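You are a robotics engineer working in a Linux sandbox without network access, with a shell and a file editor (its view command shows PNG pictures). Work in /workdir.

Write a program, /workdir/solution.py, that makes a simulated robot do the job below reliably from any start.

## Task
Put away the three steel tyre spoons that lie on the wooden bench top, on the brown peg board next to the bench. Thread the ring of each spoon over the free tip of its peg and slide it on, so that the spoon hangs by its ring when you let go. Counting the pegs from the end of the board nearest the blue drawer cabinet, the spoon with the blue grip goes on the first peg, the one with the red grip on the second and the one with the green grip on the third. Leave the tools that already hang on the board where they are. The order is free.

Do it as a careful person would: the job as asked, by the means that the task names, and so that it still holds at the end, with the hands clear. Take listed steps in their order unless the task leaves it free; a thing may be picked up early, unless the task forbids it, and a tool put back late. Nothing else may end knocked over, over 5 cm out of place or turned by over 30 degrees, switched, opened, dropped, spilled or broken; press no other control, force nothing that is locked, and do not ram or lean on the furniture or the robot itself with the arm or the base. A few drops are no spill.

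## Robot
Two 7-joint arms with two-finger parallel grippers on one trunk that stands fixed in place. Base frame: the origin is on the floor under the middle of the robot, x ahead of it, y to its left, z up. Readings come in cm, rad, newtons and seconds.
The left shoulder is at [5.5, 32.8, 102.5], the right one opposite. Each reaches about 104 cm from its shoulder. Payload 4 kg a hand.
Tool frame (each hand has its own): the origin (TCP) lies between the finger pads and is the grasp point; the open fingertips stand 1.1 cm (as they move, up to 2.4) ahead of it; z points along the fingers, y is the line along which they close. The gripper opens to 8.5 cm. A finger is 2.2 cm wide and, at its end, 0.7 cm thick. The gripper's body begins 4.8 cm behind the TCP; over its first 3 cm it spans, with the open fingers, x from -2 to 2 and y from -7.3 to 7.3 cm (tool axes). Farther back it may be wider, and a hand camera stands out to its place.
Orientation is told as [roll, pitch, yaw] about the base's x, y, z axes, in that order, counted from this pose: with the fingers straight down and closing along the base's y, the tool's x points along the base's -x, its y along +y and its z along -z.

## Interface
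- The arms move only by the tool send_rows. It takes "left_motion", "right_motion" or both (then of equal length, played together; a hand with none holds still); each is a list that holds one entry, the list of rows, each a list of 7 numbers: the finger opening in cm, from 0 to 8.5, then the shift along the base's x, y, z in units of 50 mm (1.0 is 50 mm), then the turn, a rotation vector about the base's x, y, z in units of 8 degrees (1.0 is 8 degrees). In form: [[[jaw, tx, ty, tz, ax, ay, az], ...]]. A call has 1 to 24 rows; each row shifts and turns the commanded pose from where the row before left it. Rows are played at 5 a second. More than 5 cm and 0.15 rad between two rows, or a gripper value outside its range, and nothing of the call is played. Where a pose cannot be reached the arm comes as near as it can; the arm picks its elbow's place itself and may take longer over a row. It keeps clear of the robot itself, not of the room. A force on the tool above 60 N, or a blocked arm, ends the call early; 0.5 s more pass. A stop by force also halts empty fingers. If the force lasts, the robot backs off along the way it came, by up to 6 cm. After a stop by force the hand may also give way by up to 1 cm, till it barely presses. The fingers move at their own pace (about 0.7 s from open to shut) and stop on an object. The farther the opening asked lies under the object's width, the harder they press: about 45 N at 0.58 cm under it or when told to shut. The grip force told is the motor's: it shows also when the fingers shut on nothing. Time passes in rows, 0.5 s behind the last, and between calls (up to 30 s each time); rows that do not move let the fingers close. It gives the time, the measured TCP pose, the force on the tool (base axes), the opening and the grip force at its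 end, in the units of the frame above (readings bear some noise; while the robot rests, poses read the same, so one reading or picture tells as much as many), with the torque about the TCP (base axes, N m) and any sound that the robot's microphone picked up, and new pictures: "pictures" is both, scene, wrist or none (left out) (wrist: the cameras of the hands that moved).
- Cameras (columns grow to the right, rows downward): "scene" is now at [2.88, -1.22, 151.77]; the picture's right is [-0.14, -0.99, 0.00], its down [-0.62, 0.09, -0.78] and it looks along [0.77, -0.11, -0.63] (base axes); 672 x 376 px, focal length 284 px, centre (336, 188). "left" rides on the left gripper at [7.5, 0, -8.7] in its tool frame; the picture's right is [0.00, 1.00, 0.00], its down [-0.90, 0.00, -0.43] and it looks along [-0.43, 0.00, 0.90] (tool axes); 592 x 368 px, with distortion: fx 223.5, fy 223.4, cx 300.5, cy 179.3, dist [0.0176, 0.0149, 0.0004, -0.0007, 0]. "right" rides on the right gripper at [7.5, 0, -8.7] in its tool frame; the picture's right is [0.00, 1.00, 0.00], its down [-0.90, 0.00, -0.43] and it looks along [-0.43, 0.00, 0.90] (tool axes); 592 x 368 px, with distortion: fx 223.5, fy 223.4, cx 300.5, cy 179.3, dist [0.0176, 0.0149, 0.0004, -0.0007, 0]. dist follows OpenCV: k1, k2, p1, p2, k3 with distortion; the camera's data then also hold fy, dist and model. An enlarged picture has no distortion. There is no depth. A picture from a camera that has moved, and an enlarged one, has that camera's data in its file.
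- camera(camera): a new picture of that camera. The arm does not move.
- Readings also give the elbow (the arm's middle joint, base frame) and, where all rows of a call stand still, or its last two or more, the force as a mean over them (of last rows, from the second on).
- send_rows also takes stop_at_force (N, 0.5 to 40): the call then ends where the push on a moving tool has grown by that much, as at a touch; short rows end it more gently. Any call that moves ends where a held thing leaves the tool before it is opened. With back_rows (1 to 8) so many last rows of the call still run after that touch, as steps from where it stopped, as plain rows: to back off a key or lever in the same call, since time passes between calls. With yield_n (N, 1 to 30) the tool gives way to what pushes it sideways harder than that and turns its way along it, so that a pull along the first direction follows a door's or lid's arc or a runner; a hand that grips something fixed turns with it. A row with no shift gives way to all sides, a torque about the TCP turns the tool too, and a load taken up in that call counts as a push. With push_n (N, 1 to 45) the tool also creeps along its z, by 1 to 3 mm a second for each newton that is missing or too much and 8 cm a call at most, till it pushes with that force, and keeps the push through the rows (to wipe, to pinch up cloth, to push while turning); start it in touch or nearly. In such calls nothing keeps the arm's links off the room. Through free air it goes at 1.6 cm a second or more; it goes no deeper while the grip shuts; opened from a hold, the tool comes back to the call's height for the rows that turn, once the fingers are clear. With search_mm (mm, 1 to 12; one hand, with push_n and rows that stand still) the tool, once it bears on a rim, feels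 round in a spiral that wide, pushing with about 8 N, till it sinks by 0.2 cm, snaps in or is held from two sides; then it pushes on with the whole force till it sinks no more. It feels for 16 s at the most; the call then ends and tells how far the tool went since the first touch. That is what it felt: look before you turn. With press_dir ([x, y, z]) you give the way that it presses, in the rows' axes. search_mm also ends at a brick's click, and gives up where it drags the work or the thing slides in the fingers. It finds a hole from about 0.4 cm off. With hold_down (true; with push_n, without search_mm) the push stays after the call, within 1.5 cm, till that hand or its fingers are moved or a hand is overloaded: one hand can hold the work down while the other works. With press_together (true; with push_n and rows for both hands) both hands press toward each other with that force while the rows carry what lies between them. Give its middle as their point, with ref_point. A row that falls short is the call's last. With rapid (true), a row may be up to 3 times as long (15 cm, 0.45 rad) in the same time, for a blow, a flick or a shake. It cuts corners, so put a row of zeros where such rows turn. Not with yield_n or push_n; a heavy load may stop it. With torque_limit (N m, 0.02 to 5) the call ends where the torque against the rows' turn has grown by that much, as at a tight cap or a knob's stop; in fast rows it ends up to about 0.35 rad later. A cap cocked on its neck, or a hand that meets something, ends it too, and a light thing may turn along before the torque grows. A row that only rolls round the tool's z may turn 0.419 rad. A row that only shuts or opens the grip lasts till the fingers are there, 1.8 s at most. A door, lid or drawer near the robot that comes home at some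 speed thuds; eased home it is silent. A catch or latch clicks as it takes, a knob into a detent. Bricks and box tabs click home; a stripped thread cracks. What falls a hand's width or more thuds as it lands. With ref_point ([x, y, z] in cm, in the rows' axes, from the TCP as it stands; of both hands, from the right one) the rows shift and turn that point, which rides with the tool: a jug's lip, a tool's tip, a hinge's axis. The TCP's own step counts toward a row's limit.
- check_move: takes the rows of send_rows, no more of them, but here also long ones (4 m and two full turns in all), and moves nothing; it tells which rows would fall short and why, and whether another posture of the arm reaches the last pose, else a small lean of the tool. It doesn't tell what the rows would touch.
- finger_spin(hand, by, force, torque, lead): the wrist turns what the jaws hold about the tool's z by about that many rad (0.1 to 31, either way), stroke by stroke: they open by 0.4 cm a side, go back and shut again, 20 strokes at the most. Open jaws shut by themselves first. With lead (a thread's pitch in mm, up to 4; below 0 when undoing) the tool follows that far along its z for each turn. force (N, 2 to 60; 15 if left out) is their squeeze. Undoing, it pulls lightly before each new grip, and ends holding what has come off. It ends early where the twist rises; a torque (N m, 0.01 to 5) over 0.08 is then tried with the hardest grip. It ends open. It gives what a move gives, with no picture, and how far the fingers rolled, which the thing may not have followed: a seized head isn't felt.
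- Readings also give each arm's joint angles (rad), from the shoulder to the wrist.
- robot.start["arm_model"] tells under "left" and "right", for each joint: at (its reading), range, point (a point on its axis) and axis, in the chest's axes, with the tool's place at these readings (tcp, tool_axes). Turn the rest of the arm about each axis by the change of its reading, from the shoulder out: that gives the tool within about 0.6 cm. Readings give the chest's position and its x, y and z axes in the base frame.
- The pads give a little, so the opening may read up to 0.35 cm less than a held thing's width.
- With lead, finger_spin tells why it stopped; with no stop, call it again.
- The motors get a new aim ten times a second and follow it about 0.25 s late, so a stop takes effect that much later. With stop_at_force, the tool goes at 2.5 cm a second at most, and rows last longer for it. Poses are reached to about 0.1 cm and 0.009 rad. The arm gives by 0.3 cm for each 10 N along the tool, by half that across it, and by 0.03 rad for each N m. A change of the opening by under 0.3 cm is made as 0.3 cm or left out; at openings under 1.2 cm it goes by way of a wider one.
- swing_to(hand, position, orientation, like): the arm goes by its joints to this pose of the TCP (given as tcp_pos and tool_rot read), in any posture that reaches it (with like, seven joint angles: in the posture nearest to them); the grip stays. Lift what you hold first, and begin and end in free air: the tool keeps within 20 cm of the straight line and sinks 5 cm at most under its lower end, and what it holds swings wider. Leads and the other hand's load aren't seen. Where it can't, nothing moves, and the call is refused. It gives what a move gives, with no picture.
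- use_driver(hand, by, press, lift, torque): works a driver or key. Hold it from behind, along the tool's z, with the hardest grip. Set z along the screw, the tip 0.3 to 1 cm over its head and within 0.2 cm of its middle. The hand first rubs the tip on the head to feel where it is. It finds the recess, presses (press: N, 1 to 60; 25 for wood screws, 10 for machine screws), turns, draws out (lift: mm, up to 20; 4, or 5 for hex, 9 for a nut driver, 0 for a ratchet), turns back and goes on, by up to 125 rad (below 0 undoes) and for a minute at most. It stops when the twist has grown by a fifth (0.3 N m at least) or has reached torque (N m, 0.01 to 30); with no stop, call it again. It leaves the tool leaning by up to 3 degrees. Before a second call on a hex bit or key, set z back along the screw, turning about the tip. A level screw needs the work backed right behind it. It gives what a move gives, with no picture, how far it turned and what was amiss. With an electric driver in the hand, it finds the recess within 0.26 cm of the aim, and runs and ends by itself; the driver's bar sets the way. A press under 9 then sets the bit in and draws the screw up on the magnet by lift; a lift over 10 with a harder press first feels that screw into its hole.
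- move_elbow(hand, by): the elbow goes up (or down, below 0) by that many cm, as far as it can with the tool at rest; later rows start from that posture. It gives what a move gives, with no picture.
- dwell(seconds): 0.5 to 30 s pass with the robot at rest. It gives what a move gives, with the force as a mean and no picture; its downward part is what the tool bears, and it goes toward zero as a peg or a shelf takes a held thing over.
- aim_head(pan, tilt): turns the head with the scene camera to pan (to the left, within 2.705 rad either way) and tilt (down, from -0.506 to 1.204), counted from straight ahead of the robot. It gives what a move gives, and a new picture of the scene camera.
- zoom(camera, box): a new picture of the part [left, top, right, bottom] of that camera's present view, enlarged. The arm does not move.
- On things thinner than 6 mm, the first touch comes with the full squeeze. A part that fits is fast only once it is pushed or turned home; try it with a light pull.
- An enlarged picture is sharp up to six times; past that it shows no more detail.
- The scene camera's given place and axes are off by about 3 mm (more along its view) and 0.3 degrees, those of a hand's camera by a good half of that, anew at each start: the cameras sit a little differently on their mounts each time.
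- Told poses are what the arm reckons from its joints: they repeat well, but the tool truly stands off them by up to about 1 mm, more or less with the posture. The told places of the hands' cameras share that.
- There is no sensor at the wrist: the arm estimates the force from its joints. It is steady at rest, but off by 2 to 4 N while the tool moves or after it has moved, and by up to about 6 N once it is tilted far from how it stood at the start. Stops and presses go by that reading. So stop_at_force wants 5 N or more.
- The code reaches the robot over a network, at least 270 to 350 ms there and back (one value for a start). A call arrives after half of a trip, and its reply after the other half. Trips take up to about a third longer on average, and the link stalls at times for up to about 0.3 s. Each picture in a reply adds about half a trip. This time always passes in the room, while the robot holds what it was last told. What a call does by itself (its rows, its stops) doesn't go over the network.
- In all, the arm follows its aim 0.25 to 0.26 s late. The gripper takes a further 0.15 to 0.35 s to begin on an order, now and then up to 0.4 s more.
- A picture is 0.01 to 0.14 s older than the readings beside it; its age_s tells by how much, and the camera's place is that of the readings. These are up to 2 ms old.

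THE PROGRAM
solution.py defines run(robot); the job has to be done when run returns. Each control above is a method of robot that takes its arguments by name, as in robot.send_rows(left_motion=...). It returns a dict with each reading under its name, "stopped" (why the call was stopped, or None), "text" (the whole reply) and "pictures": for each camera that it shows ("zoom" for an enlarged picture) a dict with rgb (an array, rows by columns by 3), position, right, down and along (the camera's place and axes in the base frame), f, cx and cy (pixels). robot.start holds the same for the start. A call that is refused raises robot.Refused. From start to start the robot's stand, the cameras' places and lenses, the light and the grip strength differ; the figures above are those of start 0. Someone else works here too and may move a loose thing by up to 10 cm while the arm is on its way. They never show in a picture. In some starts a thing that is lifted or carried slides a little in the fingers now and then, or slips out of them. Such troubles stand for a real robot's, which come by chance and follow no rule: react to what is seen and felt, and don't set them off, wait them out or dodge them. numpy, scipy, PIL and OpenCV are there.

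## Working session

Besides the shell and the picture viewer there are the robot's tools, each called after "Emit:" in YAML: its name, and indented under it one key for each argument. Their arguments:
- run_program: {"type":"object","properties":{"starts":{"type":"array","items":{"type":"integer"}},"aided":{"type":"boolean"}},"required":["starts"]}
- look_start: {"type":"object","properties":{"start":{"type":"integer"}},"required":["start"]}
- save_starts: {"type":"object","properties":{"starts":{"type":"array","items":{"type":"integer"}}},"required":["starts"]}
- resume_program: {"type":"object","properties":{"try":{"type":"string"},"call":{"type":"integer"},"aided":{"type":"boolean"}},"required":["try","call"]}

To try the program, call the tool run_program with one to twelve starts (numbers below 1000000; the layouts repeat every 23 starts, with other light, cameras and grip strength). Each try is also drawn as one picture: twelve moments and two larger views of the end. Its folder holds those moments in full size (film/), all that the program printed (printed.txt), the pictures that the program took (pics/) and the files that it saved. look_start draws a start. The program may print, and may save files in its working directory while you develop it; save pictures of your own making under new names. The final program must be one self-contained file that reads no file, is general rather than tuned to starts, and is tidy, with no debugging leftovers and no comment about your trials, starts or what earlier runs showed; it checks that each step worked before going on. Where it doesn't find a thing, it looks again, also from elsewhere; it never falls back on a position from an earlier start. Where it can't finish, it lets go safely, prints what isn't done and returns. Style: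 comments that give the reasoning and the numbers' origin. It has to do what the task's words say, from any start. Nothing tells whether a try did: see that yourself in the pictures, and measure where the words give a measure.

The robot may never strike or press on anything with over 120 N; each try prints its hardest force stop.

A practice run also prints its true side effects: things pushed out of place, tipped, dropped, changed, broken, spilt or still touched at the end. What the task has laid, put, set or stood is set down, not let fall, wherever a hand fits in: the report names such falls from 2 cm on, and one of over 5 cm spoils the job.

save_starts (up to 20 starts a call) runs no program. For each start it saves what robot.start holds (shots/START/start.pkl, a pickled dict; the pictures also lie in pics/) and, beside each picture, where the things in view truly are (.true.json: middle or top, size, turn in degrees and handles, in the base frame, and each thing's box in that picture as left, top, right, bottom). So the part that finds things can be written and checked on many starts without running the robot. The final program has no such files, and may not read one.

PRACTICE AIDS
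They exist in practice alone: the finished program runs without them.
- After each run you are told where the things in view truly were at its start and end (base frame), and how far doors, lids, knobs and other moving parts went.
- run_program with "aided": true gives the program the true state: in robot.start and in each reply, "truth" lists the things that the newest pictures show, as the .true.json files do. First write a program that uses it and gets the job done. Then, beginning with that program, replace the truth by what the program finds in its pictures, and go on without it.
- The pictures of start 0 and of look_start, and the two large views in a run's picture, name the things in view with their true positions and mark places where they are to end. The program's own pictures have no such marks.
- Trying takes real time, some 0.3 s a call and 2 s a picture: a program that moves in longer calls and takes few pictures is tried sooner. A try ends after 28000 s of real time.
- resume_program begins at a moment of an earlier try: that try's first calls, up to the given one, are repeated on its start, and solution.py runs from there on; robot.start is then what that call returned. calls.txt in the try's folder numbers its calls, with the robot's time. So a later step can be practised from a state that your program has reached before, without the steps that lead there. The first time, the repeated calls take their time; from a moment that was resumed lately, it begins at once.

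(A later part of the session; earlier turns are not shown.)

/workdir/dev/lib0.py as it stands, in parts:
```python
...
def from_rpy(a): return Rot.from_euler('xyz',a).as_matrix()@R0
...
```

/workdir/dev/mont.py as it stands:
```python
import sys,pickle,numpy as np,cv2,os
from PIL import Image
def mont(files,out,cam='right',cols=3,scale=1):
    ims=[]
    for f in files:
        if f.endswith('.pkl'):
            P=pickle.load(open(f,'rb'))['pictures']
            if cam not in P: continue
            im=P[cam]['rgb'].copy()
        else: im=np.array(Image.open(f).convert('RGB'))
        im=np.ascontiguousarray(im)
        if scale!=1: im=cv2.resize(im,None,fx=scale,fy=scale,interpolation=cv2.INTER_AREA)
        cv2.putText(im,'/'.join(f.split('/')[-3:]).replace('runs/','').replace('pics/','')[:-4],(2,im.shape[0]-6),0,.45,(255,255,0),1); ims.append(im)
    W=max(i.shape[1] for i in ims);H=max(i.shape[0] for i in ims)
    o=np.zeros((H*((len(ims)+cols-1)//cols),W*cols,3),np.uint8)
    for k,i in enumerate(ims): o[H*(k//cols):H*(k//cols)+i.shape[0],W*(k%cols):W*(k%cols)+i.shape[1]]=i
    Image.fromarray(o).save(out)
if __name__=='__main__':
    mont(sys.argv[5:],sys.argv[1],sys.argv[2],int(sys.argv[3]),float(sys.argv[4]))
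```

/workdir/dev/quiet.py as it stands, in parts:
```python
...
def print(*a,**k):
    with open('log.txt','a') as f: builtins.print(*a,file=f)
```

Emit:
run_program:
  starts: [1,2,3,4,5,6,7,9]
  aided: true

```text
start 1: the program ran to its end; ended at 207 s after 65 calls; force stops 0; side effects: none; picture: runs/005_start1/film.png
truly, at the start (base frame, cm): kart tyre spoon middle [28.0, 1.9, 86.5], turned 0.0 degrees; kart tyre spoon middle [35.9, 22.0, 86.5], turned 90.0 degrees; second peg top [75.9, -45.5, 138.3], turned -90.0 degrees; kart tyre spoon middle [43.6, -3.0, 86.5], turned 90.0 degrees; first peg top [75.9, -36.9, 138.3], turned -90.0 degrees; shop rag middle [35.8, 40.2, 86.1], its own corners [[45.7, 29.8, 86.1], [46.3, 49.5, 86.1], [26.4, 50.2, 86.1], [25.8, 30.5, 86.1]], 100% lying open; green valve cap drawer middle [70.3, 31.5, 114.5], slid to 0.0 (shut 0.0, open 14.0); snap-in stem drawer middle [70.3, 31.5, 106.0], slid to 0.0 (shut 0.0, open 14.0); black valve cap drawer middle [70.3, 45.0, 114.5], slid to 0.0 (shut 0.0, open 14.0); seventy millimetre extension drawer middle [70.3, 45.0, 106.0], slid to 0.0 (shut 0.0, open 14.0); black bolt drawer middle [70.3, 31.5, 97.5], slid to 0.0 (shut 0.0, open 14.0); silver valve cap drawer middle [70.3, 18.0, 114.5], slid to 0.0 (shut 0.0, open 14.0); clamp-in stem drawer middle [70.3, 18.0, 106.0], slid to 0.0 (shut 0.0, open 14.0); wheel bolt middle [69.8, 45.4, 97.8], turned -90.0 degrees; chrome bolt drawer middle [70.3, 45.0, 97.5], slid to 0.0 (shut 0.0, open 14.0); wheel stud middle [69.9, 17.1, 98.1], turned -83.0 degrees
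truly, at the end (base frame, cm): kart tyre spoon middle [76.3, -54.1, 123.4], turned 90.0 degrees; third peg top [75.9, -54.1, 138.3], turned -90.0 degrees; kart tyre spoon middle [76.4, -45.5, 127.1], turned 89.0 degrees; second peg top [75.9, -45.5, 138.3], turned -90.0 degrees; kart tyre spoon middle [76.3, -36.9, 125.9], turned 90.0 degrees; first peg top [75.9, -36.9, 138.3], turned -90.0 degrees; hub nut spanner middle [76.5, -62.7, 122.3], turned -90.0 degrees; shop rag middle [35.8, 40.2, 86.1], its own corners [[45.7, 29.8, 86.1], [46.3, 49.5, 86.1], [26.4, 50.2, 86.1], [25.8, 30.5, 86.1]], 100% lying open; fifty millimetre extension drawer middle [70.3, -9.0, 114.5], slid to -0.0 (shut 0.0, open 14.0); hub ring middle [33.0, 79.7, 86.5], turned -90.0 degrees; lug nut middle [70.0, -9.2, 105.7], turned -88.0 degrees; black nut drawer middle [70.3, -9.0, 106.0], slid to 0.0 (shut 0.0, open 14.0)
truly, parts that move: green valve cap drawer slides from 0 (shut) to 140 (open) mm: 0 at the start, 0 to 0 on the way, 0 at the end; snap-in stem drawer slides from 0 (shut) to 140 (open) mm: 0 at the start, 0 to 0 on the way, 0 at the end; black valve cap drawer slides from 0 (shut) to 140 (open) mm: 0 at the start, 0 to 0 on the way, 0 at the end; seventy millimetre extension drawer slides from 0 (shut) to 140 (open) mm: 0 at the start, 0 to 0 on the way, 0 at the end; black bolt drawer slides from 0 (shut) to 140 (open) mm: 0 at the start, 0 to 0 on the way, 0 at the end; silver valve cap drawer slides from 0 (shut) to 140 (open) mm: 0 at the start, 0 to 0 on the way, 0 at the end; clamp-in stem drawer slides from 0 (shut) to 140 (open) mm: 0 at the start, 0 to 0 on the way, 0 at the end; chrome bolt drawer slides from 0 (shut) to 140 (open) mm: 0 at the start, 0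 to 0 on the way, 0 at the end

start 2: the program ran to its end; ended at 211 s after 65 calls; force stops 0; side effects: none; picture: runs/005_start2/film.png
truly, at the start (base frame, cm): kart tyre spoon middle [33.0, 1.9, 86.5], turned 0.0 degrees; third peg top [80.9, -54.1, 138.3], turned -90.0 degrees; kart tyre spoon middle [40.9, 22.0, 86.5], turned 90.0 degrees; second peg top [80.9, -45.5, 138.3], turned -90.0 degrees; kart tyre spoon middle [48.6, -3.0, 86.5], turned 90.0 degrees; first peg top [80.9, -36.9, 138.3], turned -90.0 degrees; shop rag middle [40.8, 40.2, 86.1], its own corners [[50.7, 29.8, 86.1], [51.3, 49.5, 86.1], [31.4, 50.2, 86.1], [30.8, 30.5, 86.1]], 100% lying open; green valve cap drawer middle [75.3, 31.5, 114.5], slid to 0.0 (shut 0.0, open 14.0); snap-in stem drawer middle [75.3, 31.5, 106.0], slid to 0.0 (shut 0.0, open 14.0); black valve cap drawer middle [75.3, 45.0, 114.5], slid to 0.0 (shut 0.0, open 14.0); seventy millimetre extension drawer middle [75.3, 45.0, 106.0], slid to 0.0 (shut 0.0, open 14.0); black bolt drawer middle [75.3, 31.5, 97.5], slid to 0.0 (shut 0.0, open 14.0); silver valve cap drawer middle [75.3, 18.0, 114.5], slid to 0.0 (shut 0.0, open 14.0); clamp-in stem drawer middle [75.3, 18.0, 106.0], slid to 0.0 (shut 0.0, open 14.0); chrome bolt drawer middle [75.3, 45.0, 97.5], slid to 0.0 (shut 0.0, open 14.0); spare stud drawer middle [75.3, 18.0, 97.5], slid to 0.0 (shut 0.0, open 14.0)
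truly, at the end (base frame, cm): kart tyre spoon middle [81.2, -54.1, 123.4], turned 91.0 degrees; third peg top [80.9, -54.1, 138.3], turned -90.0 degrees; kart tyre spoon middle [81.4, -45.5, 127.1], turned 90.0 degrees; second peg top [80.9, -45.5, 138.3], turned -90.0 degrees; kart tyre spoon middle [81.4, -37.0, 125.9], turned 90.0 degrees; first peg top [80.9, -36.9, 138.3], turned -90.0 degrees; shop rag middle [40.8, 40.2, 86.1], its own corners [[50.7, 29.8, 86.1], [51.3, 49.5, 86.1], [31.4, 50.2, 86.1], [30.8, 30.5, 86.1]], 100% lying open; hub nut spanner middle [81.5, -62.7, 122.3], turned -90.0 degrees; hub ring middle [38.0, 79.7, 86.5], turned -90.0 degrees; fifty millimetre extension drawer middle [75.3, -9.0, 114.5], slid to 0.0 (shut 0.0, open 14.0); lug nut middle [75.0, -9.2, 105.7], turned -88.0 degrees; black nut drawer middle [75.3, -9.0, 106.0], slid to 0.0 (shut 0.0, open 14.0)
truly, parts that move: green valve cap drawer slides from 0 (shut) to 140 (open) mm: 0 at the start, 0 to 0 on the way, 0 at the end; snap-in stem drawer slides from 0 (shut) to 140 (open) mm: 0 at the start, 0 to 0 on the way, 0 at the end; black valve cap drawer slides from 0 (shut) to 140 (open) mm: 0 at the start, 0 to 0 on the way, 0 at the end; seventy millimetre extension drawer slides from 0 (shut) to 140 (open) mm: 0 at the start, 0 to 0 on the way, 0 at the end; black bolt drawer slides from 0 (shut) to 140 (open) mm: 0 at the start, 0 to 0 on the way, 0 at the end; silver valve cap drawer slides from 0 (shut) to 140 (open) mm: 0 at the start, 0 to 0 on the way, 0 at the end; clamp-in stem drawer slides from 0 (shut) to 140 (open) mm: 0 at the start, 0 to 0 on the way, 0 at the end; chrome bolt drawer slides from 0 (shut) to 140 (open) mm: 0 at the start, 0 to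 0 on the way, 0 at the end

start 3: the program ran to its end; ended at 208 s after 65 calls; force stops 0; side effects: none; picture: runs/005_start3/film.png
truly, at the start (base frame, cm): kart tyre spoon middle [33.0, -3.1, 86.5], turned 0.0 degrees; kart tyre spoon middle [40.9, 17.0, 86.5], turned 90.0 degrees; second peg top [80.9, -50.5, 138.3], turned -90.0 degrees; kart tyre spoon middle [48.6, -8.0, 86.5], turned 90.0 degrees; first peg top [80.9, -41.9, 138.3], turned -90.0 degrees; shop rag middle [40.8, 35.2, 86.1], its own corners [[50.7, 24.8, 86.1], [51.3, 44.5, 86.1], [31.4, 45.2, 86.1], [30.8, 25.5, 86.1]], 100% lying open; black valve cap drawer middle [75.3, 40.0, 114.5], slid to 0.0 (shut 0.0, open 14.0); green valve cap drawer middle [75.3, 26.5, 114.5], slid to 0.0 (shut 0.0, open 14.0); seventy millimetre extension drawer middle [75.3, 40.0, 106.0], slid to -0.0 (shut 0.0, open 14.0); snap-in stem drawer middle [75.3, 26.5, 106.0], slid to 0.0 (shut 0.0, open 14.0); chrome bolt drawer middle [75.3, 40.0, 97.5], slid to 0.0 (shut 0.0, open 14.0); black bolt drawer middle [75.3, 26.5, 97.5], slid to 0.0 (shut 0.0, open 14.0); fifty millimetre extension drawer middle [75.3, -14.0, 114.5], slid to -0.0 (shut 0.0, open 14.0); silver valve cap drawer middle [75.3, 13.0, 114.5], slid to 0.0 (shut 0.0, open 14.0); black nut drawer middle [75.3, -14.0, 106.0], slid to 0.0 (shut 0.0, open 14.0); clamp-in stem drawer middle [75.3, 13.0, 106.0], slid to 0.0 (shut 0.0, open 14.0)
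truly, at the end (base frame, cm): kart tyre spoon middle [80.7, -59.1, 123.4], turned 89.0 degrees; third peg top [80.9, -59.1, 138.3], turned -90.0 degrees; kart tyre spoon middle [81.6, -50.5, 127.1], turned 91.0 degrees; second peg top [80.9, -50.5, 138.3], turned -90.0 degrees; kart tyre spoon middle [81.3, -41.9, 125.9], turned 90.0 degrees; first peg top [80.9, -41.9, 138.3], turned -90.0 degrees; fifty millimetre extension drawer middle [75.3, -14.0, 114.5], slid to -0.0 (shut 0.0, open 14.0); hub ring middle [38.0, 74.7, 86.5], turned -90.0 degrees; shop rag middle [40.8, 35.2, 86.1], its own corners [[50.7, 24.8, 86.1], [51.3, 44.5, 86.1], [31.4, 45.2, 86.1], [30.8, 25.5, 86.1]], 100% lying open; lug nut middle [75.0, -14.2, 105.7], turned -88.0 degrees; black nut drawer middle [75.3, -14.0, 106.0], slid to 0.0 (shut 0.0, open 14.0); hub nut spanner middle [81.5, -67.7, 122.3], turned -90.0 degrees
truly, parts that move: black valve cap drawer slides from 0 (shut) to 140 (open) mm: 0 at the start, 0 to 0 on the way, 0 at the end; green valve cap drawer slides from 0 (shut) to 140 (open) mm: 0 at the start, 0 to 0 on the way, 0 at the end; seventy millimetre extension drawer slides from 0 (shut) to 140 (open) mm: -0 at the start, -0 to -0 on the way, -0 at the end; snap-in stem drawer slides from 0 (shut) to 140 (open) mm: 0 at the start, 0 to 0 on the way, 0 at the end; chrome bolt drawer slides from 0 (shut) to 140 (open) mm: 0 at the start, 0 to 0 on the way, 0 at the end; black bolt drawer slides from 0 (shut) to 140 (open) mm: 0 at the start, 0 to 0 on the way, 0 at the end; fifty millimetre extension drawer slides from 0 (shut) to 140 (open) mm: -0 at the start, -0 to -0 on the way, -0 at the end; silver valve cap drawer slides from 0 (shut) to 140 (open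) mm: 0 at the start, 0 to 0 on the way, 0 at the end

start 4: the program ran to its end; ended at 222 s after 68 calls; force stops 0; side effects: none; picture: runs/005_start4/film.png
truly, at the start (base frame, cm): kart tyre spoon middle [28.0, 1.9, 86.5], turned 0.0 degrees; kart tyre spoon middle [35.9, 22.0, 86.5], turned 90.0 degrees; second peg top [75.9, -45.5, 138.3], turned -90.0 degrees; kart tyre spoon middle [43.6, -3.0, 86.5], turned 90.0 degrees; first peg top [75.9, -36.9, 138.3], turned -90.0 degrees; shop rag middle [35.8, 40.2, 86.1], its own corners [[45.7, 29.8, 86.1], [46.3, 49.5, 86.1], [26.4, 50.2, 86.1], [25.8, 30.5, 86.1]], 100% lying open; green valve cap drawer middle [70.3, 31.5, 114.5], slid to 0.0 (shut 0.0, open 14.0); snap-in stem drawer middle [70.3, 31.5, 106.0], slid to 0.0 (shut 0.0, open 14.0); black valve cap drawer middle [70.3, 45.0, 114.5], slid to 0.0 (shut 0.0, open 14.0); seventy millimetre extension drawer middle [70.3, 45.0, 106.0], slid to -0.0 (shut 0.0, open 14.0); wheel bolt middle [69.8, 32.2, 97.8], turned -104.0 degrees; black bolt drawer middle [70.3, 31.5, 97.5], slid to 0.0 (shut 0.0, open 14.0); silver valve cap drawer middle [70.3, 18.0, 114.5], slid to 0.0 (shut 0.0, open 14.0); clamp-in stem drawer middle [70.3, 18.0, 106.0], slid to 0.0 (shut 0.0, open 14.0); wheel bolt middle [69.8, 45.4, 97.8], turned -90.0 degrees; chrome bolt drawer middle [70.3, 45.0, 97.5], slid to 0.0 (shut 0.0, open 14.0)
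truly, at the end (base frame, cm): kart tyre spoon middle [76.0, -54.1, 123.4], turned 90.0 degrees; third peg top [75.9, -54.1, 138.3], turned -90.0 degrees; kart tyre spoon middle [76.4, -45.5, 127.1], turned 89.0 degrees; second peg top [75.9, -45.5, 138.3], turned -90.0 degrees; kart tyre spoon middle [75.6, -36.9, 125.9], turned 91.0 degrees; first peg top [75.9, -36.9, 138.3], turned -90.0 degrees; hub nut spanner middle [76.5, -62.7, 122.3], turned -90.0 degrees; shop rag middle [35.8, 40.2, 86.1], its own corners [[45.7, 29.8, 86.1], [46.3, 49.5, 86.1], [26.4, 50.2, 86.1], [25.8, 30.5, 86.1]], 100% lying open; fifty millimetre extension drawer middle [70.3, -9.0, 114.5], slid to 0.0 (shut 0.0, open 14.0); hub ring middle [33.0, 79.7, 86.5], turned -90.0 degrees; lug nut middle [70.0, -9.2, 105.7], turned -88.0 degrees; black nut drawer middle [70.3, -9.0, 106.0], slid to 0.0 (shut 0.0, open 14.0)
truly, parts that move: green valve cap drawer slides from 0 (shut) to 140 (open) mm: 0 at the start, 0 to 0 on the way, 0 at the end; snap-in stem drawer slides from 0 (shut) to 140 (open) mm: 0 at the start, 0 to 0 on the way, 0 at the end; black valve cap drawer slides from 0 (shut) to 140 (open) mm: 0 at the start, 0 to 0 on the way, 0 at the end; seventy millimetre extension drawer slides from 0 (shut) to 140 (open) mm: -0 at the start, -0 to -0 on the way, -0 at the end; black bolt drawer slides from 0 (shut) to 140 (open) mm: 0 at the start, 0 to 0 on the way, 0 at the end; silver valve cap drawer slides from 0 (shut) to 140 (open) mm: 0 at the start, 0 to 0 on the way, 0 at the end; clamp-in stem drawer slides from 0 (shut) to 140 (open) mm: 0 at the start, 0 to 0 on the way, 0 at the end; chrome bolt drawer slides from 0 (shut) to 140 (open) mm: 0 at the start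, 0 to 0 on the way, 0 at the end

start 5: the program ran to its end; ended at 221 s after 65 calls; force stops 0; side effects: none; picture: runs/005_start5/film.png
truly, at the start (base frame, cm): kart tyre spoon middle [33.0, 1.9, 86.5], turned 0.0 degrees; third peg top [80.9, -54.1, 138.3], turned -90.0 degrees; kart tyre spoon middle [40.9, 22.0, 86.5], turned 90.0 degrees; second peg top [80.9, -45.5, 138.3], turned -90.0 degrees; kart tyre spoon middle [48.6, -3.0, 86.5], turned 90.0 degrees; first peg top [80.9, -36.9, 138.3], turned -90.0 degrees; shop rag middle [40.8, 40.2, 86.1], its own corners [[50.7, 29.8, 86.1], [51.3, 49.5, 86.1], [31.4, 50.2, 86.1], [30.8, 30.5, 86.1]], 100% lying open; green valve cap drawer middle [75.3, 31.5, 114.5], slid to 0.0 (shut 0.0, open 14.0); snap-in stem drawer middle [75.3, 31.5, 106.0], slid to 0.0 (shut 0.0, open 14.0); black valve cap drawer middle [75.3, 45.0, 114.5], slid to 0.0 (shut 0.0, open 14.0); seventy millimetre extension drawer middle [75.3, 45.0, 106.0], slid to -0.0 (shut 0.0, open 14.0); black bolt drawer middle [75.3, 31.5, 97.5], slid to 0.0 (shut 0.0, open 14.0); silver valve cap drawer middle [75.3, 18.0, 114.5], slid to 0.0 (shut 0.0, open 14.0); clamp-in stem drawer middle [75.3, 18.0, 106.0], slid to 0.0 (shut 0.0, open 14.0); chrome bolt drawer middle [75.3, 45.0, 97.5], slid to 0.0 (shut 0.0, open 14.0); spare stud drawer middle [75.3, 18.0, 97.5], slid to 0.0 (shut 0.0, open 14.0)
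truly, at the end (base frame, cm): kart tyre spoon middle [81.0, -54.1, 123.4], turned 90.0 degrees; third peg top [80.9, -54.1, 138.3], turned -90.0 degrees; kart tyre spoon middle [81.4, -45.5, 127.1], turned 90.0 degrees; second peg top [80.9, -45.5, 138.3], turned -90.0 degrees; kart tyre spoon middle [81.3, -36.9, 125.9], turned 90.0 degrees; first peg top [80.9, -36.9, 138.3], turned -90.0 degrees; shop rag middle [40.8, 40.2, 86.1], its own corners [[50.7, 29.8, 86.1], [51.3, 49.5, 86.1], [31.4, 50.2, 86.1], [30.8, 30.5, 86.1]], 100% lying open; hub nut spanner middle [81.5, -62.7, 122.3], turned -90.0 degrees; hub ring middle [38.0, 79.7, 86.5], turned -90.0 degrees; fifty millimetre extension drawer middle [75.3, -9.0, 114.5], slid to 0.0 (shut 0.0, open 14.0); lug nut middle [75.0, -9.2, 105.7], turned -88.0 degrees; black nut drawer middle [75.3, -9.0, 106.0], slid to 0.0 (shut 0.0, open 14.0)
truly, parts that move: green valve cap drawer slides from 0 (shut) to 140 (open) mm: 0 at the start, 0 to 0 on the way, 0 at the end; snap-in stem drawer slides from 0 (shut) to 140 (open) mm: 0 at the start, 0 to 0 on the way, 0 at the end; black valve cap drawer slides from 0 (shut) to 140 (open) mm: 0 at the start, 0 to 0 on the way, 0 at the end; seventy millimetre extension drawer slides from 0 (shut) to 140 (open) mm: -0 at the start, -0 to -0 on the way, -0 at the end; black bolt drawer slides from 0 (shut) to 140 (open) mm: 0 at the start, 0 to 0 on the way, 0 at the end; silver valve cap drawer slides from 0 (shut) to 140 (open) mm: 0 at the start, 0 to 0 on the way, 0 at the end; clamp-in stem drawer slides from 0 (shut) to 140 (open) mm: 0 at the start, 0 to 0 on the way, 0 at the end; chrome bolt drawer slides from 0 (shut) to 140 (open) mm: 0 at the start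, 0 to 0 on the way, 0 at the end

start 6: the program ran to its end; ended at 218 s after 68 calls; force stops 0; side effects: none; picture: runs/005_start6/film.png
truly, at the start (base frame, cm): kart tyre spoon middle [33.0, -3.1, 86.5], turned 0.0 degrees; kart tyre spoon middle [40.9, 17.0, 86.5], turned 90.0 degrees; second peg top [80.9, -50.5, 138.3], turned -90.0 degrees; kart tyre spoon middle [48.6, -8.0, 86.5], turned 90.0 degrees; first peg top [80.9, -41.9, 138.3], turned -90.0 degrees; shop rag middle [40.8, 35.2, 86.1], its own corners [[50.7, 24.8, 86.1], [51.3, 44.5, 86.1], [31.4, 45.2, 86.1], [30.8, 25.5, 86.1]], 100% lying open; black valve cap drawer middle [75.3, 40.0, 114.5], slid to 0.0 (shut 0.0, open 14.0); green valve cap drawer middle [75.3, 26.5, 114.5], slid to 0.0 (shut 0.0, open 14.0); seventy millimetre extension drawer middle [75.3, 40.0, 106.0], slid to 0.0 (shut 0.0, open 14.0); snap-in stem drawer middle [75.3, 26.5, 106.0], slid to 0.0 (shut 0.0, open 14.0); chrome bolt drawer middle [75.3, 40.0, 97.5], slid to 0.0 (shut 0.0, open 14.0); black bolt drawer middle [75.3, 26.5, 97.5], slid to 0.0 (shut 0.0, open 14.0); fifty millimetre extension drawer middle [75.3, -14.0, 114.5], slid to -0.0 (shut 0.0, open 14.0); silver valve cap drawer middle [75.3, 13.0, 114.5], slid to 0.0 (shut 0.0, open 14.0); black nut drawer middle [75.3, -14.0, 106.0], slid to 0.0 (shut 0.0, open 14.0); clamp-in stem drawer middle [75.3, 13.0, 106.0], slid to 0.0 (shut 0.0, open 14.0)
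truly, at the end (base frame, cm): kart tyre spoon middle [81.3, -59.1, 123.4], turned 90.0 degrees; third peg top [80.9, -59.1, 138.3], turned -90.0 degrees; kart tyre spoon middle [81.3, -50.5, 127.1], turned 90.0 degrees; second peg top [80.9, -50.5, 138.3], turned -90.0 degrees; kart tyre spoon middle [81.4, -41.9, 125.9], turned 90.0 degrees; first peg top [80.9, -41.9, 138.3], turned -90.0 degrees; fifty millimetre extension drawer middle [75.3, -14.0, 114.5], slid to -0.0 (shut 0.0, open 14.0); hub ring middle [38.0, 74.7, 86.5], turned -90.0 degrees; shop rag middle [40.8, 35.2, 86.1], its own corners [[50.7, 24.8, 86.1], [51.3, 44.5, 86.1], [31.4, 45.2, 86.1], [30.8, 25.5, 86.1]], 100% lying open; lug nut middle [75.0, -14.2, 105.7], turned -88.0 degrees; black nut drawer middle [75.3, -14.0, 106.0], slid to 0.0 (shut 0.0, open 14.0); hub nut spanner middle [81.5, -67.7, 122.3], turned -90.0 degrees
truly, parts that move: black valve cap drawer slides from 0 (shut) to 140 (open) mm: 0 at the start, 0 to 0 on the way, 0 at the end; green valve cap drawer slides from 0 (shut) to 140 (open) mm: 0 at the start, 0 to 0 on the way, 0 at the end; seventy millimetre extension drawer slides from 0 (shut) to 140 (open) mm: 0 at the start, 0 to 0 on the way, 0 at the end; snap-in stem drawer slides from 0 (shut) to 140 (open) mm: 0 at the start, 0 to 0 on the way, 0 at the end; chrome bolt drawer slides from 0 (shut) to 140 (open) mm: 0 at the start, 0 to 0 on the way, 0 at the end; black bolt drawer slides from 0 (shut) to 140 (open) mm: 0 at the start, 0 to 0 on the way, 0 at the end; fifty millimetre extension drawer slides from 0 (shut) to 140 (open) mm: -0 at the start, -0 to -0 on the way, -0 at the end; silver valve cap drawer slides from 0 (shut) to 140 (open) mm: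 0 at the start, 0 to 0 on the way, 0 at the end

start 7: the program ran to its end; ended at 213 s after 68 calls; force stops 0; side effects: none; picture: runs/005_start7/film.png
truly, at the start (base frame, cm): kart tyre spoon middle [28.0, 1.9, 86.5], turned 0.0 degrees; third peg top [75.9, -54.1, 138.3], turned -90.0 degrees; kart tyre spoon middle [35.9, 22.0, 86.5], turned 90.0 degrees; second peg top [75.9, -45.5, 138.3], turned -90.0 degrees; kart tyre spoon middle [43.6, -3.0, 86.5], turned 90.0 degrees; first peg top [75.9, -36.9, 138.3], turned -90.0 degrees; shop rag middle [35.8, 40.2, 86.1], its own corners [[45.7, 29.8, 86.1], [46.3, 49.5, 86.1], [26.4, 50.2, 86.1], [25.8, 30.5, 86.1]], 100% lying open; green valve cap drawer middle [70.3, 31.5, 114.5], slid to 0.0 (shut 0.0, open 14.0); snap-in stem drawer middle [70.3, 31.5, 106.0], slid to 0.0 (shut 0.0, open 14.0); black valve cap drawer middle [70.3, 45.0, 114.5], slid to 0.0 (shut 0.0, open 14.0); seventy millimetre extension drawer middle [70.3, 45.0, 106.0], slid to 0.0 (shut 0.0, open 14.0); black bolt drawer middle [70.3, 31.5, 97.5], slid to 0.0 (shut 0.0, open 14.0); silver valve cap drawer middle [70.3, 18.0, 114.5], slid to 0.0 (shut 0.0, open 14.0); clamp-in stem drawer middle [70.3, 18.0, 106.0], slid to 0.0 (shut 0.0, open 14.0); wheel bolt middle [69.8, 45.4, 97.8], turned -90.0 degrees; chrome bolt drawer middle [70.3, 45.0, 97.5], slid to 0.0 (shut 0.0, open 14.0)
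truly, at the end (base frame, cm): kart tyre spoon middle [76.2, -54.1, 123.4], turned 90.0 degrees; third peg top [75.9, -54.1, 138.3], turned -90.0 degrees; kart tyre spoon middle [76.1, -45.5, 127.1], turned 90.0 degrees; second peg top [75.9, -45.5, 138.3], turned -90.0 degrees; kart tyre spoon middle [76.4, -36.9, 125.9], turned 90.0 degrees; first peg top [75.9, -36.9, 138.3], turned -90.0 degrees; hub nut spanner middle [76.5, -62.7, 122.3], turned -90.0 degrees; shop rag middle [35.8, 40.2, 86.1], its own corners [[45.7, 29.8, 86.1], [46.3, 49.5, 86.1], [26.4, 50.2, 86.1], [25.8, 30.5, 86.1]], 100% lying open; fifty millimetre extension drawer middle [70.3, -9.0, 114.5], slid to -0.0 (shut 0.0, open 14.0); hub ring middle [33.0, 79.7, 86.5], turned -90.0 degrees; lug nut middle [70.0, -9.2, 105.7], turned -88.0 degrees; black nut drawer middle [70.3, -9.0, 106.0], slid to 0.0 (shut 0.0, open 14.0)
truly, parts that move: green valve cap drawer slides from 0 (shut) to 140 (open) mm: 0 at the start, 0 to 0 on the way, 0 at the end; snap-in stem drawer slides from 0 (shut) to 140 (open) mm: 0 at the start, 0 to 0 on the way, 0 at the end; black valve cap drawer slides from 0 (shut) to 140 (open) mm: 0 at the start, 0 to 0 on the way, 0 at the end; seventy millimetre extension drawer slides from 0 (shut) to 140 (open) mm: 0 at the start, 0 to 0 on the way, 0 at the end; black bolt drawer slides from 0 (shut) to 140 (open) mm: 0 at the start, 0 to 0 on the way, 0 at the end; silver valve cap drawer slides from 0 (shut) to 140 (open) mm: 0 at the start, 0 to 0 on the way, 0 at the end; clamp-in stem drawer slides from 0 (shut) to 140 (open) mm: 0 at the start, 0 to 0 on the way, 0 at the end; chrome bolt drawer slides from 0 (shut) to 140 (open) mm: 0 at the start, 0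 to 0 on the way, 0 at the end

start 9: the program ran to its end; ended at 209 s after 65 calls; force stops 0; side effects: none; picture: runs/005_start9/film.png
truly, at the start (base frame, cm): kart tyre spoon middle [33.0, -3.1, 86.5], turned 0.0 degrees; third peg top [80.9, -59.1, 138.3], turned -90.0 degrees; kart tyre spoon middle [40.9, 17.0, 86.5], turned 90.0 degrees; second peg top [80.9, -50.5, 138.3], turned -90.0 degrees; kart tyre spoon middle [48.6, -8.0, 86.5], turned 90.0 degrees; first peg top [80.9, -41.9, 138.3], turned -90.0 degrees; shop rag middle [40.8, 35.2, 86.1], its own corners [[50.7, 24.8, 86.1], [51.3, 44.5, 86.1], [31.4, 45.2, 86.1], [30.8, 25.5, 86.1]], 100% lying open; black valve cap drawer middle [75.3, 40.0, 114.5], slid to 0.0 (shut 0.0, open 14.0); green valve cap drawer middle [75.3, 26.5, 114.5], slid to 0.0 (shut 0.0, open 14.0); seventy millimetre extension drawer middle [75.3, 40.0, 106.0], slid to 0.0 (shut 0.0, open 14.0); snap-in stem drawer middle [75.3, 26.5, 106.0], slid to 0.0 (shut 0.0, open 14.0); chrome bolt drawer middle [75.3, 40.0, 97.5], slid to 0.0 (shut 0.0, open 14.0); black bolt drawer middle [75.3, 26.5, 97.5], slid to 0.0 (shut 0.0, open 14.0); fifty millimetre extension drawer middle [75.3, -14.0, 114.5], slid to 0.0 (shut 0.0, open 14.0); silver valve cap drawer middle [75.3, 13.0, 114.5], slid to 0.0 (shut 0.0, open 14.0); black nut drawer middle [75.3, -14.0, 106.0], slid to 0.0 (shut 0.0, open 14.0)
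truly, at the end (base frame, cm): kart tyre spoon middle [81.0, -59.1, 123.4], turned 90.0 degrees; third peg top [80.9, -59.1, 138.3], turned -90.0 degrees; kart tyre spoon middle [81.3, -50.5, 127.1], turned 90.0 degrees; second peg top [80.9, -50.5, 138.3], turned -90.0 degrees; kart tyre spoon middle [81.3, -41.9, 125.9], turned 89.0 degrees; first peg top [80.9, -41.9, 138.3], turned -90.0 degrees; fifty millimetre extension drawer middle [75.3, -14.0, 114.5], slid to 0.0 (shut 0.0, open 14.0); hub ring middle [38.0, 74.7, 86.5], turned -90.0 degrees; shop rag middle [40.8, 35.2, 86.1], its own corners [[50.7, 24.8, 86.1], [51.3, 44.5, 86.1], [31.4, 45.2, 86.1], [30.8, 25.5, 86.1]], 100% lying open; lug nut middle [75.0, -14.2, 105.7], turned -88.0 degrees; black nut drawer middle [75.3, -14.0, 106.0], slid to 0.0 (shut 0.0, open 14.0); hub nut spanner middle [81.5, -67.7, 122.3], turned -90.0 degrees
truly, parts that move: black valve cap drawer slides from 0 (shut) to 140 (open) mm: 0 at the start, 0 to 0 on the way, 0 at the end; green valve cap drawer slides from 0 (shut) to 140 (open) mm: 0 at the start, 0 to 0 on the way, 0 at the end; seventy millimetre extension drawer slides from 0 (shut) to 140 (open) mm: 0 at the start, 0 to 0 on the way, 0 at the end; snap-in stem drawer slides from 0 (shut) to 140 (open) mm: 0 at the start, 0 to 0 on the way, 0 at the end; chrome bolt drawer slides from 0 (shut) to 140 (open) mm: 0 at the start, 0 to 0 on the way, 0 at the end; black bolt drawer slides from 0 (shut) to 140 (open) mm: 0 at the start, 0 to 0 on the way, 0 at the end; fifty millimetre extension drawer slides from 0 (shut) to 140 (open) mm: 0 at the start, 0 to 0 on the way, 0 at the end; silver valve cap drawer slides from 0 (shut) to 140 (open) mm: 0 at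 the start, 0 to 0 on the way, 0 at the end
```

```bash
cd /workdir; for d in runs/005_*; do echo $d; grep -E "MOVED" $d/log.txt | cut -c1-330; grep STOPPED $d/log.txt | grep -v "changed by as much"; done; cat > /tmp/a.py <<'EOF'
import pickle,glob,numpy as np,sys
sys.path.insert(0,'/workdir/dev')
from lib0 import *
LEN={'blue':26.3,'red':23.8,'green':31.3}
for d in sorted(glob.glob('runs/005_*')):
    for c in LEN:
        out=[]
        for f in sorted(glob.glob(d+f'/*{c}_*.pkl')):
            st=f.split('_')[-1][:-4]
            if st not in('grip','lift','lift2','carry','front','near','on','rest'): continue
            o=pickle.load(open(f,'rb'))
            t=[t for t in o.get('truth',[]) if t['name']=='kart tyre spoon' and abs(t['size'][2]-LEN[c])<.3]
            if not t: continue
            R=from_rpy(o['right_tool_rot']); v=R.T@(np.array(t[0]['centre'])-o['right_tcp_pos'])
            out.append(f"{st} {v[0]+LEN[c]/2-1.8:.1f},{v[2]:.1f},{t[0]['tilt']}")
        print(d[-6:],c[0],' | '.join(out),o['right_opening'],o['right_grip_force'])
EOF
python3 /tmp/a.py
```

```text
runs/005_start1
runs/005_start2
runs/005_start3
runs/005_start4
MOVED LOW {'name': 'kart tyre spoon', 'centre': [35.9, 22.0, 86.5], 'size': [3.6, 1.0, 23.8], 'yaw': 90.0, 'tilt': 90, 'foot_top_z': [86.0, 87.0]} {'name': 'kart tyre spoon', 'centre': [41.0, 22.2, 86.5], 'size': [3.6, 1.0, 23.8], 'yaw': 90.0, 'tilt': 90, 'foot_top_z': [86.0, 87.0]}
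runs/005_start5
runs/005_start6
MOVED LOW {'name': 'kart tyre spoon', 'centre': [48.6, -8.0, 86.5], 'size': [3.6, 1.0, 26.3], 'yaw': 90.0, 'tilt': 90, 'foot_top_z': [86.0, 87.0]} {'name': 'kart tyre spoon', 'centre': [53.5, -4.9, 86.5], 'size': [3.6, 1.0, 26.3], 'yaw': 88.0, 'tilt': 90, 'foot_top_z': [86.0, 87.0]}
runs/005_start7
MOVED LOW {'name': 'kart tyre spoon', 'centre': [35.9, 22.0, 86.5], 'size': [3.6, 1.0, 23.8], 'yaw': 90.0, 'tilt': 90, 'foot_top_z': [86.0, 87.0]} {'name': 'kart tyre spoon', 'centre': [45.8, 21.0, 86.5], 'size': [3.6, 1.0, 23.8], 'yaw': 90.0, 'tilt': 90, 'foot_top_z': [86.0, 87.0]}
runs/005_start9
start1 b grip 7.6,2.0,90 | lift 7.5,2.0,90 | lift2 7.5,2.0,90 | carry 7.6,2.0,90 | front 7.6,2.0,0 | near 7.6,2.0,0 | on 7.6,2.0,0 | rest 7.6,2.1,0 2.4 35.6
start1 r grip 7.5,2.0,90 | lift 7.4,2.0,90 | lift2 7.4,2.0,90 | carry 7.5,2.0,89 | front 7.5,2.0,0 | near 7.5,2.0,0 | on 7.6,2.0,0 | rest 7.5,2.0,1 2.4 35.4
start1 g grip 7.5,2.0,89 | lift 7.5,2.1,89 | lift2 7.5,2.1,89 | carry 7.6,2.1,90 | front 7.6,2.1,1 | near 7.6,2.1,1 | on 7.5,2.1,1 | rest 7.6,2.1,1 2.4 36.1
start2 b grip 7.6,2.0,90 | lift 7.5,2.0,90 | lift2 7.6,2.0,90 | carry 7.6,2.1,90 | front 7.5,1.9,0 | near 7.6,2.0,0 | on 7.6,2.0,0 | rest 7.6,2.0,0 2.4 22.7
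start2 r grip 7.5,2.1,90 | lift 7.6,2.1,90 | lift2 7.6,2.1,90 | carry 7.6,2.1,90 | front 7.6,2.1,0 | near 7.6,2.0,0 | on 7.6,2.1,0 | rest 7.6,2.1,0 2.4 22.7
start2 g grip 7.4,2.1,89 | lift 7.5,2.1,89 | lift2 7.5,2.2,89 | carry 7.5,2.1,89 | front 7.4,2.1,1 | near 7.4,2.1,1 | on 7.4,2.1,1 | rest 7.5,2.2,1 2.4 23.1
start3 b grip 7.5,2.0,90 | lift 7.5,2.0,90 | lift2 7.5,2.1,90 | carry 7.5,2.0,90 | front 7.0,2.1,0 | near 7.0,2.1,0 | on 7.1,2.1,0 | rest 7.0,2.0,0 2.4 19.4
start3 r grip 7.5,2.0,90 | lift 7.5,2.0,90 | lift2 7.5,2.4,88 | carry 7.6,2.4,88 | front 6.9,2.5,2 | near 6.9,2.5,2 | on 6.8,2.5,2 | rest 6.9,2.5,2 2.4 19.7
start3 g grip 7.5,2.0,89 | lift 7.5,2.0,89 | lift2 7.5,2.4,86 | carry 7.6,2.8,84 | front 6.9,2.9,6 | near 6.9,2.8,6 | on 6.9,2.8,6 | rest 6.9,2.7,6 2.4 19.7
start4 b grip 7.5,1.9,90 | lift 7.5,1.9,90 | lift2 7.5,2.3,87 | carry 7.5,2.3,87 | front 7.2,3.0,8 | near 7.2,2.9,7 | on 7.2,3.0,7 | rest 7.2,3.0,8 2.42 42.2
start4 r grip 7.5,2.0,90 | lift 7.5,2.0,90 | lift2 7.5,2.0,89 | carry 7.5,2.0,90 | front 7.5,2.1,0 | near 7.5,2.0,0 | on 7.5,2.0,0 | rest 7.5,2.0,0 2.42 42.5
start4 g grip 7.5,2.0,89 | lift 7.5,2.1,89 | lift2 7.5,2.1,89 | carry 7.5,2.4,87 | front 7.6,2.3,3 | near 7.5,2.4,3 | on 7.6,2.4,3 | rest 7.5,2.4,3 2.42 42.7
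start5 b grip 7.6,2.0,90 | lift 7.6,1.9,90 | lift2 7.6,2.0,90 | carry 7.5,1.9,90 | front 7.5,1.9,0 | near 7.5,1.9,0 | on 7.5,1.9,0 | rest 7.6,1.9,0 2.39 39.8
start5 r grip 7.4,1.9,90 | lift 7.4,1.9,90 | lift2 7.4,1.9,89 | carry 7.2,2.0,90 | front 7.3,1.9,0 | near 7.3,1.9,0 | on 7.4,2.0,0 | rest 7.3,1.9,0 2.39 39.5
start5 g grip 7.5,2.0,89 | lift 7.6,2.1,89 | lift2 7.6,2.1,90 | carry 7.4,2.1,89 | front 7.4,2.0,1 | near 7.4,2.0,1 | on 7.5,2.0,1 | rest 7.4,2.0,1 2.39 39.5
start6 b grip 7.5,2.0,90 | lift 7.5,2.0,90 | lift2 7.6,2.0,90 | carry 7.5,2.0,90 | front 7.5,2.0,0 | near 7.5,2.0,0 | on 7.5,2.1,0 | rest 7.5,2.0,0 2.42 41.2
start6 r grip 7.5,2.1,90 | lift 7.5,2.1,90 | lift2 7.5,2.1,90 | carry 7.6,2.0,90 | front 7.5,2.1,0 | near 7.5,2.1,0 | on 7.5,2.1,0 | rest 7.5,2.1,0 2.42 40.9
start6 g grip 7.5,2.0,89 | lift 7.4,2.0,89 | lift2 7.5,2.1,89 | carry 7.4,2.0,89 | front 7.4,2.1,1 | near 7.5,2.1,1 | on 7.5,2.1,1 | rest 7.5,2.1,1 2.42 40.9
start7 b grip 7.4,2.0,90 | lift 7.5,2.0,90 | lift2 7.5,2.0,90 | carry 7.5,2.0,90 | front 7.5,2.0,0 | near 7.5,2.0,1 | on 7.5,2.0,0 | rest 7.5,2.0,0 2.39 28.8
start7 r grip 7.5,2.0,90 | lift 7.5,2.0,90 | lift2 7.6,2.0,90 | carry 7.6,2.0,90 | front 7.6,2.1,0 | near 7.5,2.0,0 | on 7.5,2.0,0 | rest 7.5,2.0,0 2.39 28.9
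start7 g grip 7.5,2.0,89 | lift 7.6,2.0,89 | lift2 7.5,2.1,89 | carry 7.5,2.1,89 | front 7.5,2.0,1 | near 7.5,2.0,1 | on 7.6,2.1,1 | rest 7.5,2.0,1 2.39 28.8
start9 b grip 7.5,2.0,90 | lift 7.6,2.0,90 | lift2 7.5,2.0,90 | carry 7.5,2.0,90 | front 7.5,2.0,0 | near 7.5,2.0,0 | on 7.6,2.0,0 | rest 7.6,2.0,0 2.39 42.3
start9 r grip 7.5,2.0,90 | lift 7.5,2.0,90 | lift2 7.6,2.0,90 | carry 7.5,2.0,90 | front 7.5,2.0,0 | near 7.5,2.0,0 | on 7.5,2.0,0 | rest 7.5,2.0,0 2.39 41.7
start9 g grip 7.5,2.0,89 | lift 7.5,2.0,89 | lift2 7.6,2.1,89 | carry 7.5,2.0,89 | front 7.5,2.0,1 | near 7.5,2.0,1 | on 7.4,1.9,1 | rest 7.5,2.1,1 2.39 41.7
```

```bash
cd /workdir; ls runs/005_start6/*.pkl | head -20 | xargs -n1 basename | tr '\n' ' '; grep -E "blue_(hover|low|touch|up|grip|lift)" runs/005_start6/log.txt | cut -c1-170; python3 dev/mont.py /tmp/a.png right 3 1 runs/005_start6/1[0-3]*.pkl runs/005_start6/16*.pkl runs/005_start6/18*.pkl runs/005_start4/*blue_{lift2,front,on}.pkl; python3 dev/mont.py /tmp/b.png scene 3 1 runs/00[45]_start*/01_bench.pkl
```

```text
01_bench.pkl 02_board.pkl 03_far.pkl 04_pegs.pkl 05_pegs.pkl 06_pegs.pkl 07_pegs.pkl 08_pegs.pkl 09_pegs.pkl 10_blue_hover.pkl 11_blue_low.pkl 12_blue_hover.pkl 13_blue_low.pkl 14_blue_touch.pkl 15_blue_up.pkl 16_blue_grip.pkl 17_blue_lift.pkl 18_blue_lift2.pkl 19_blue_carry.pkl 20_blue_front.pkl blue_hover 48.6 p [52.52, -8.09, 100.11] F [-1.7, -2.8, -1.0] T [0.28, -0.14, -0.23] w 8.5 0.1 q [0.421, 0.562, -0.122, 1.241, 0.066, 1.344, -0.539] None []
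blue_low 51.7 p [52.39, -7.96, 89.89] F [0.0, -1.1, 0.1] T [0.13, 0.0, -0.09] w 4.23 0.0 q [0.422, 0.649, -0.115, 1.433, 0.075, 1.065, -0.55] None []
blue_hover 54.7 p [57.38, -5.01, 99.9] F [-2.5, -2.8, 0.8] T [0.15, -0.24, 0.0] w 4.23 0.1 q [0.457, 0.714, -0.094, 0.97, 0.066, 1.464, -0.576] None []
blue_low 56.5 p [57.31, -5.05, 90.03] F [-0.5, -1.6, 0.1] T [0.21, 0.02, -0.07] w 4.23 0.0 q [0.452, 0.773, -0.091, 1.183, 0.068, 1.187, -0.581] None []
blue_touch 60.0 p [57.28, -5.06, 88.24] F [-0.6, -2.7, 2.2] T [0.12, 0.05, -0.28] w 4.23 0.3 q [0.45, 0.791, -0.091, 1.21, 0.07, 1.143, -0.574] stopped in row 12 (right h
blue_up 61.1 p [57.31, -5.04, 88.56] F [0.1, -2.1, -0.5] T [0.34, 0.2, -0.42] w 4.23 0.1 q [0.45, 0.785, -0.091, 1.206, 0.07, 1.15, -0.574] None []
blue_grip 63.1 p [57.3, -5.05, 88.51] F [0.1, -1.8, -0.3] T [0.24, 0.19, -0.39] w 2.42 40.3 q [0.45, 0.787, -0.091, 1.206, 0.07, 1.15, -0.574] None []
blue_lift 65.1 p [57.32, -5.04, 93.53] F [-0.5, -1.0, -4.0] T [-0.21, -0.07, -0.02] w 2.42 40.9 q [0.452, 0.742, -0.091, 1.126, 0.065, 1.274, -0.569] None []
blue_lift2 67.4 p [55.28, -5.0, 109.89] F [1.7, -0.9, -3.2] T [-0.08, 0.28, -0.2] w 2.42 40.6 q [0.482, 0.656, -0.086, 0.757, 0.054, 1.728, -0.572] None []
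```

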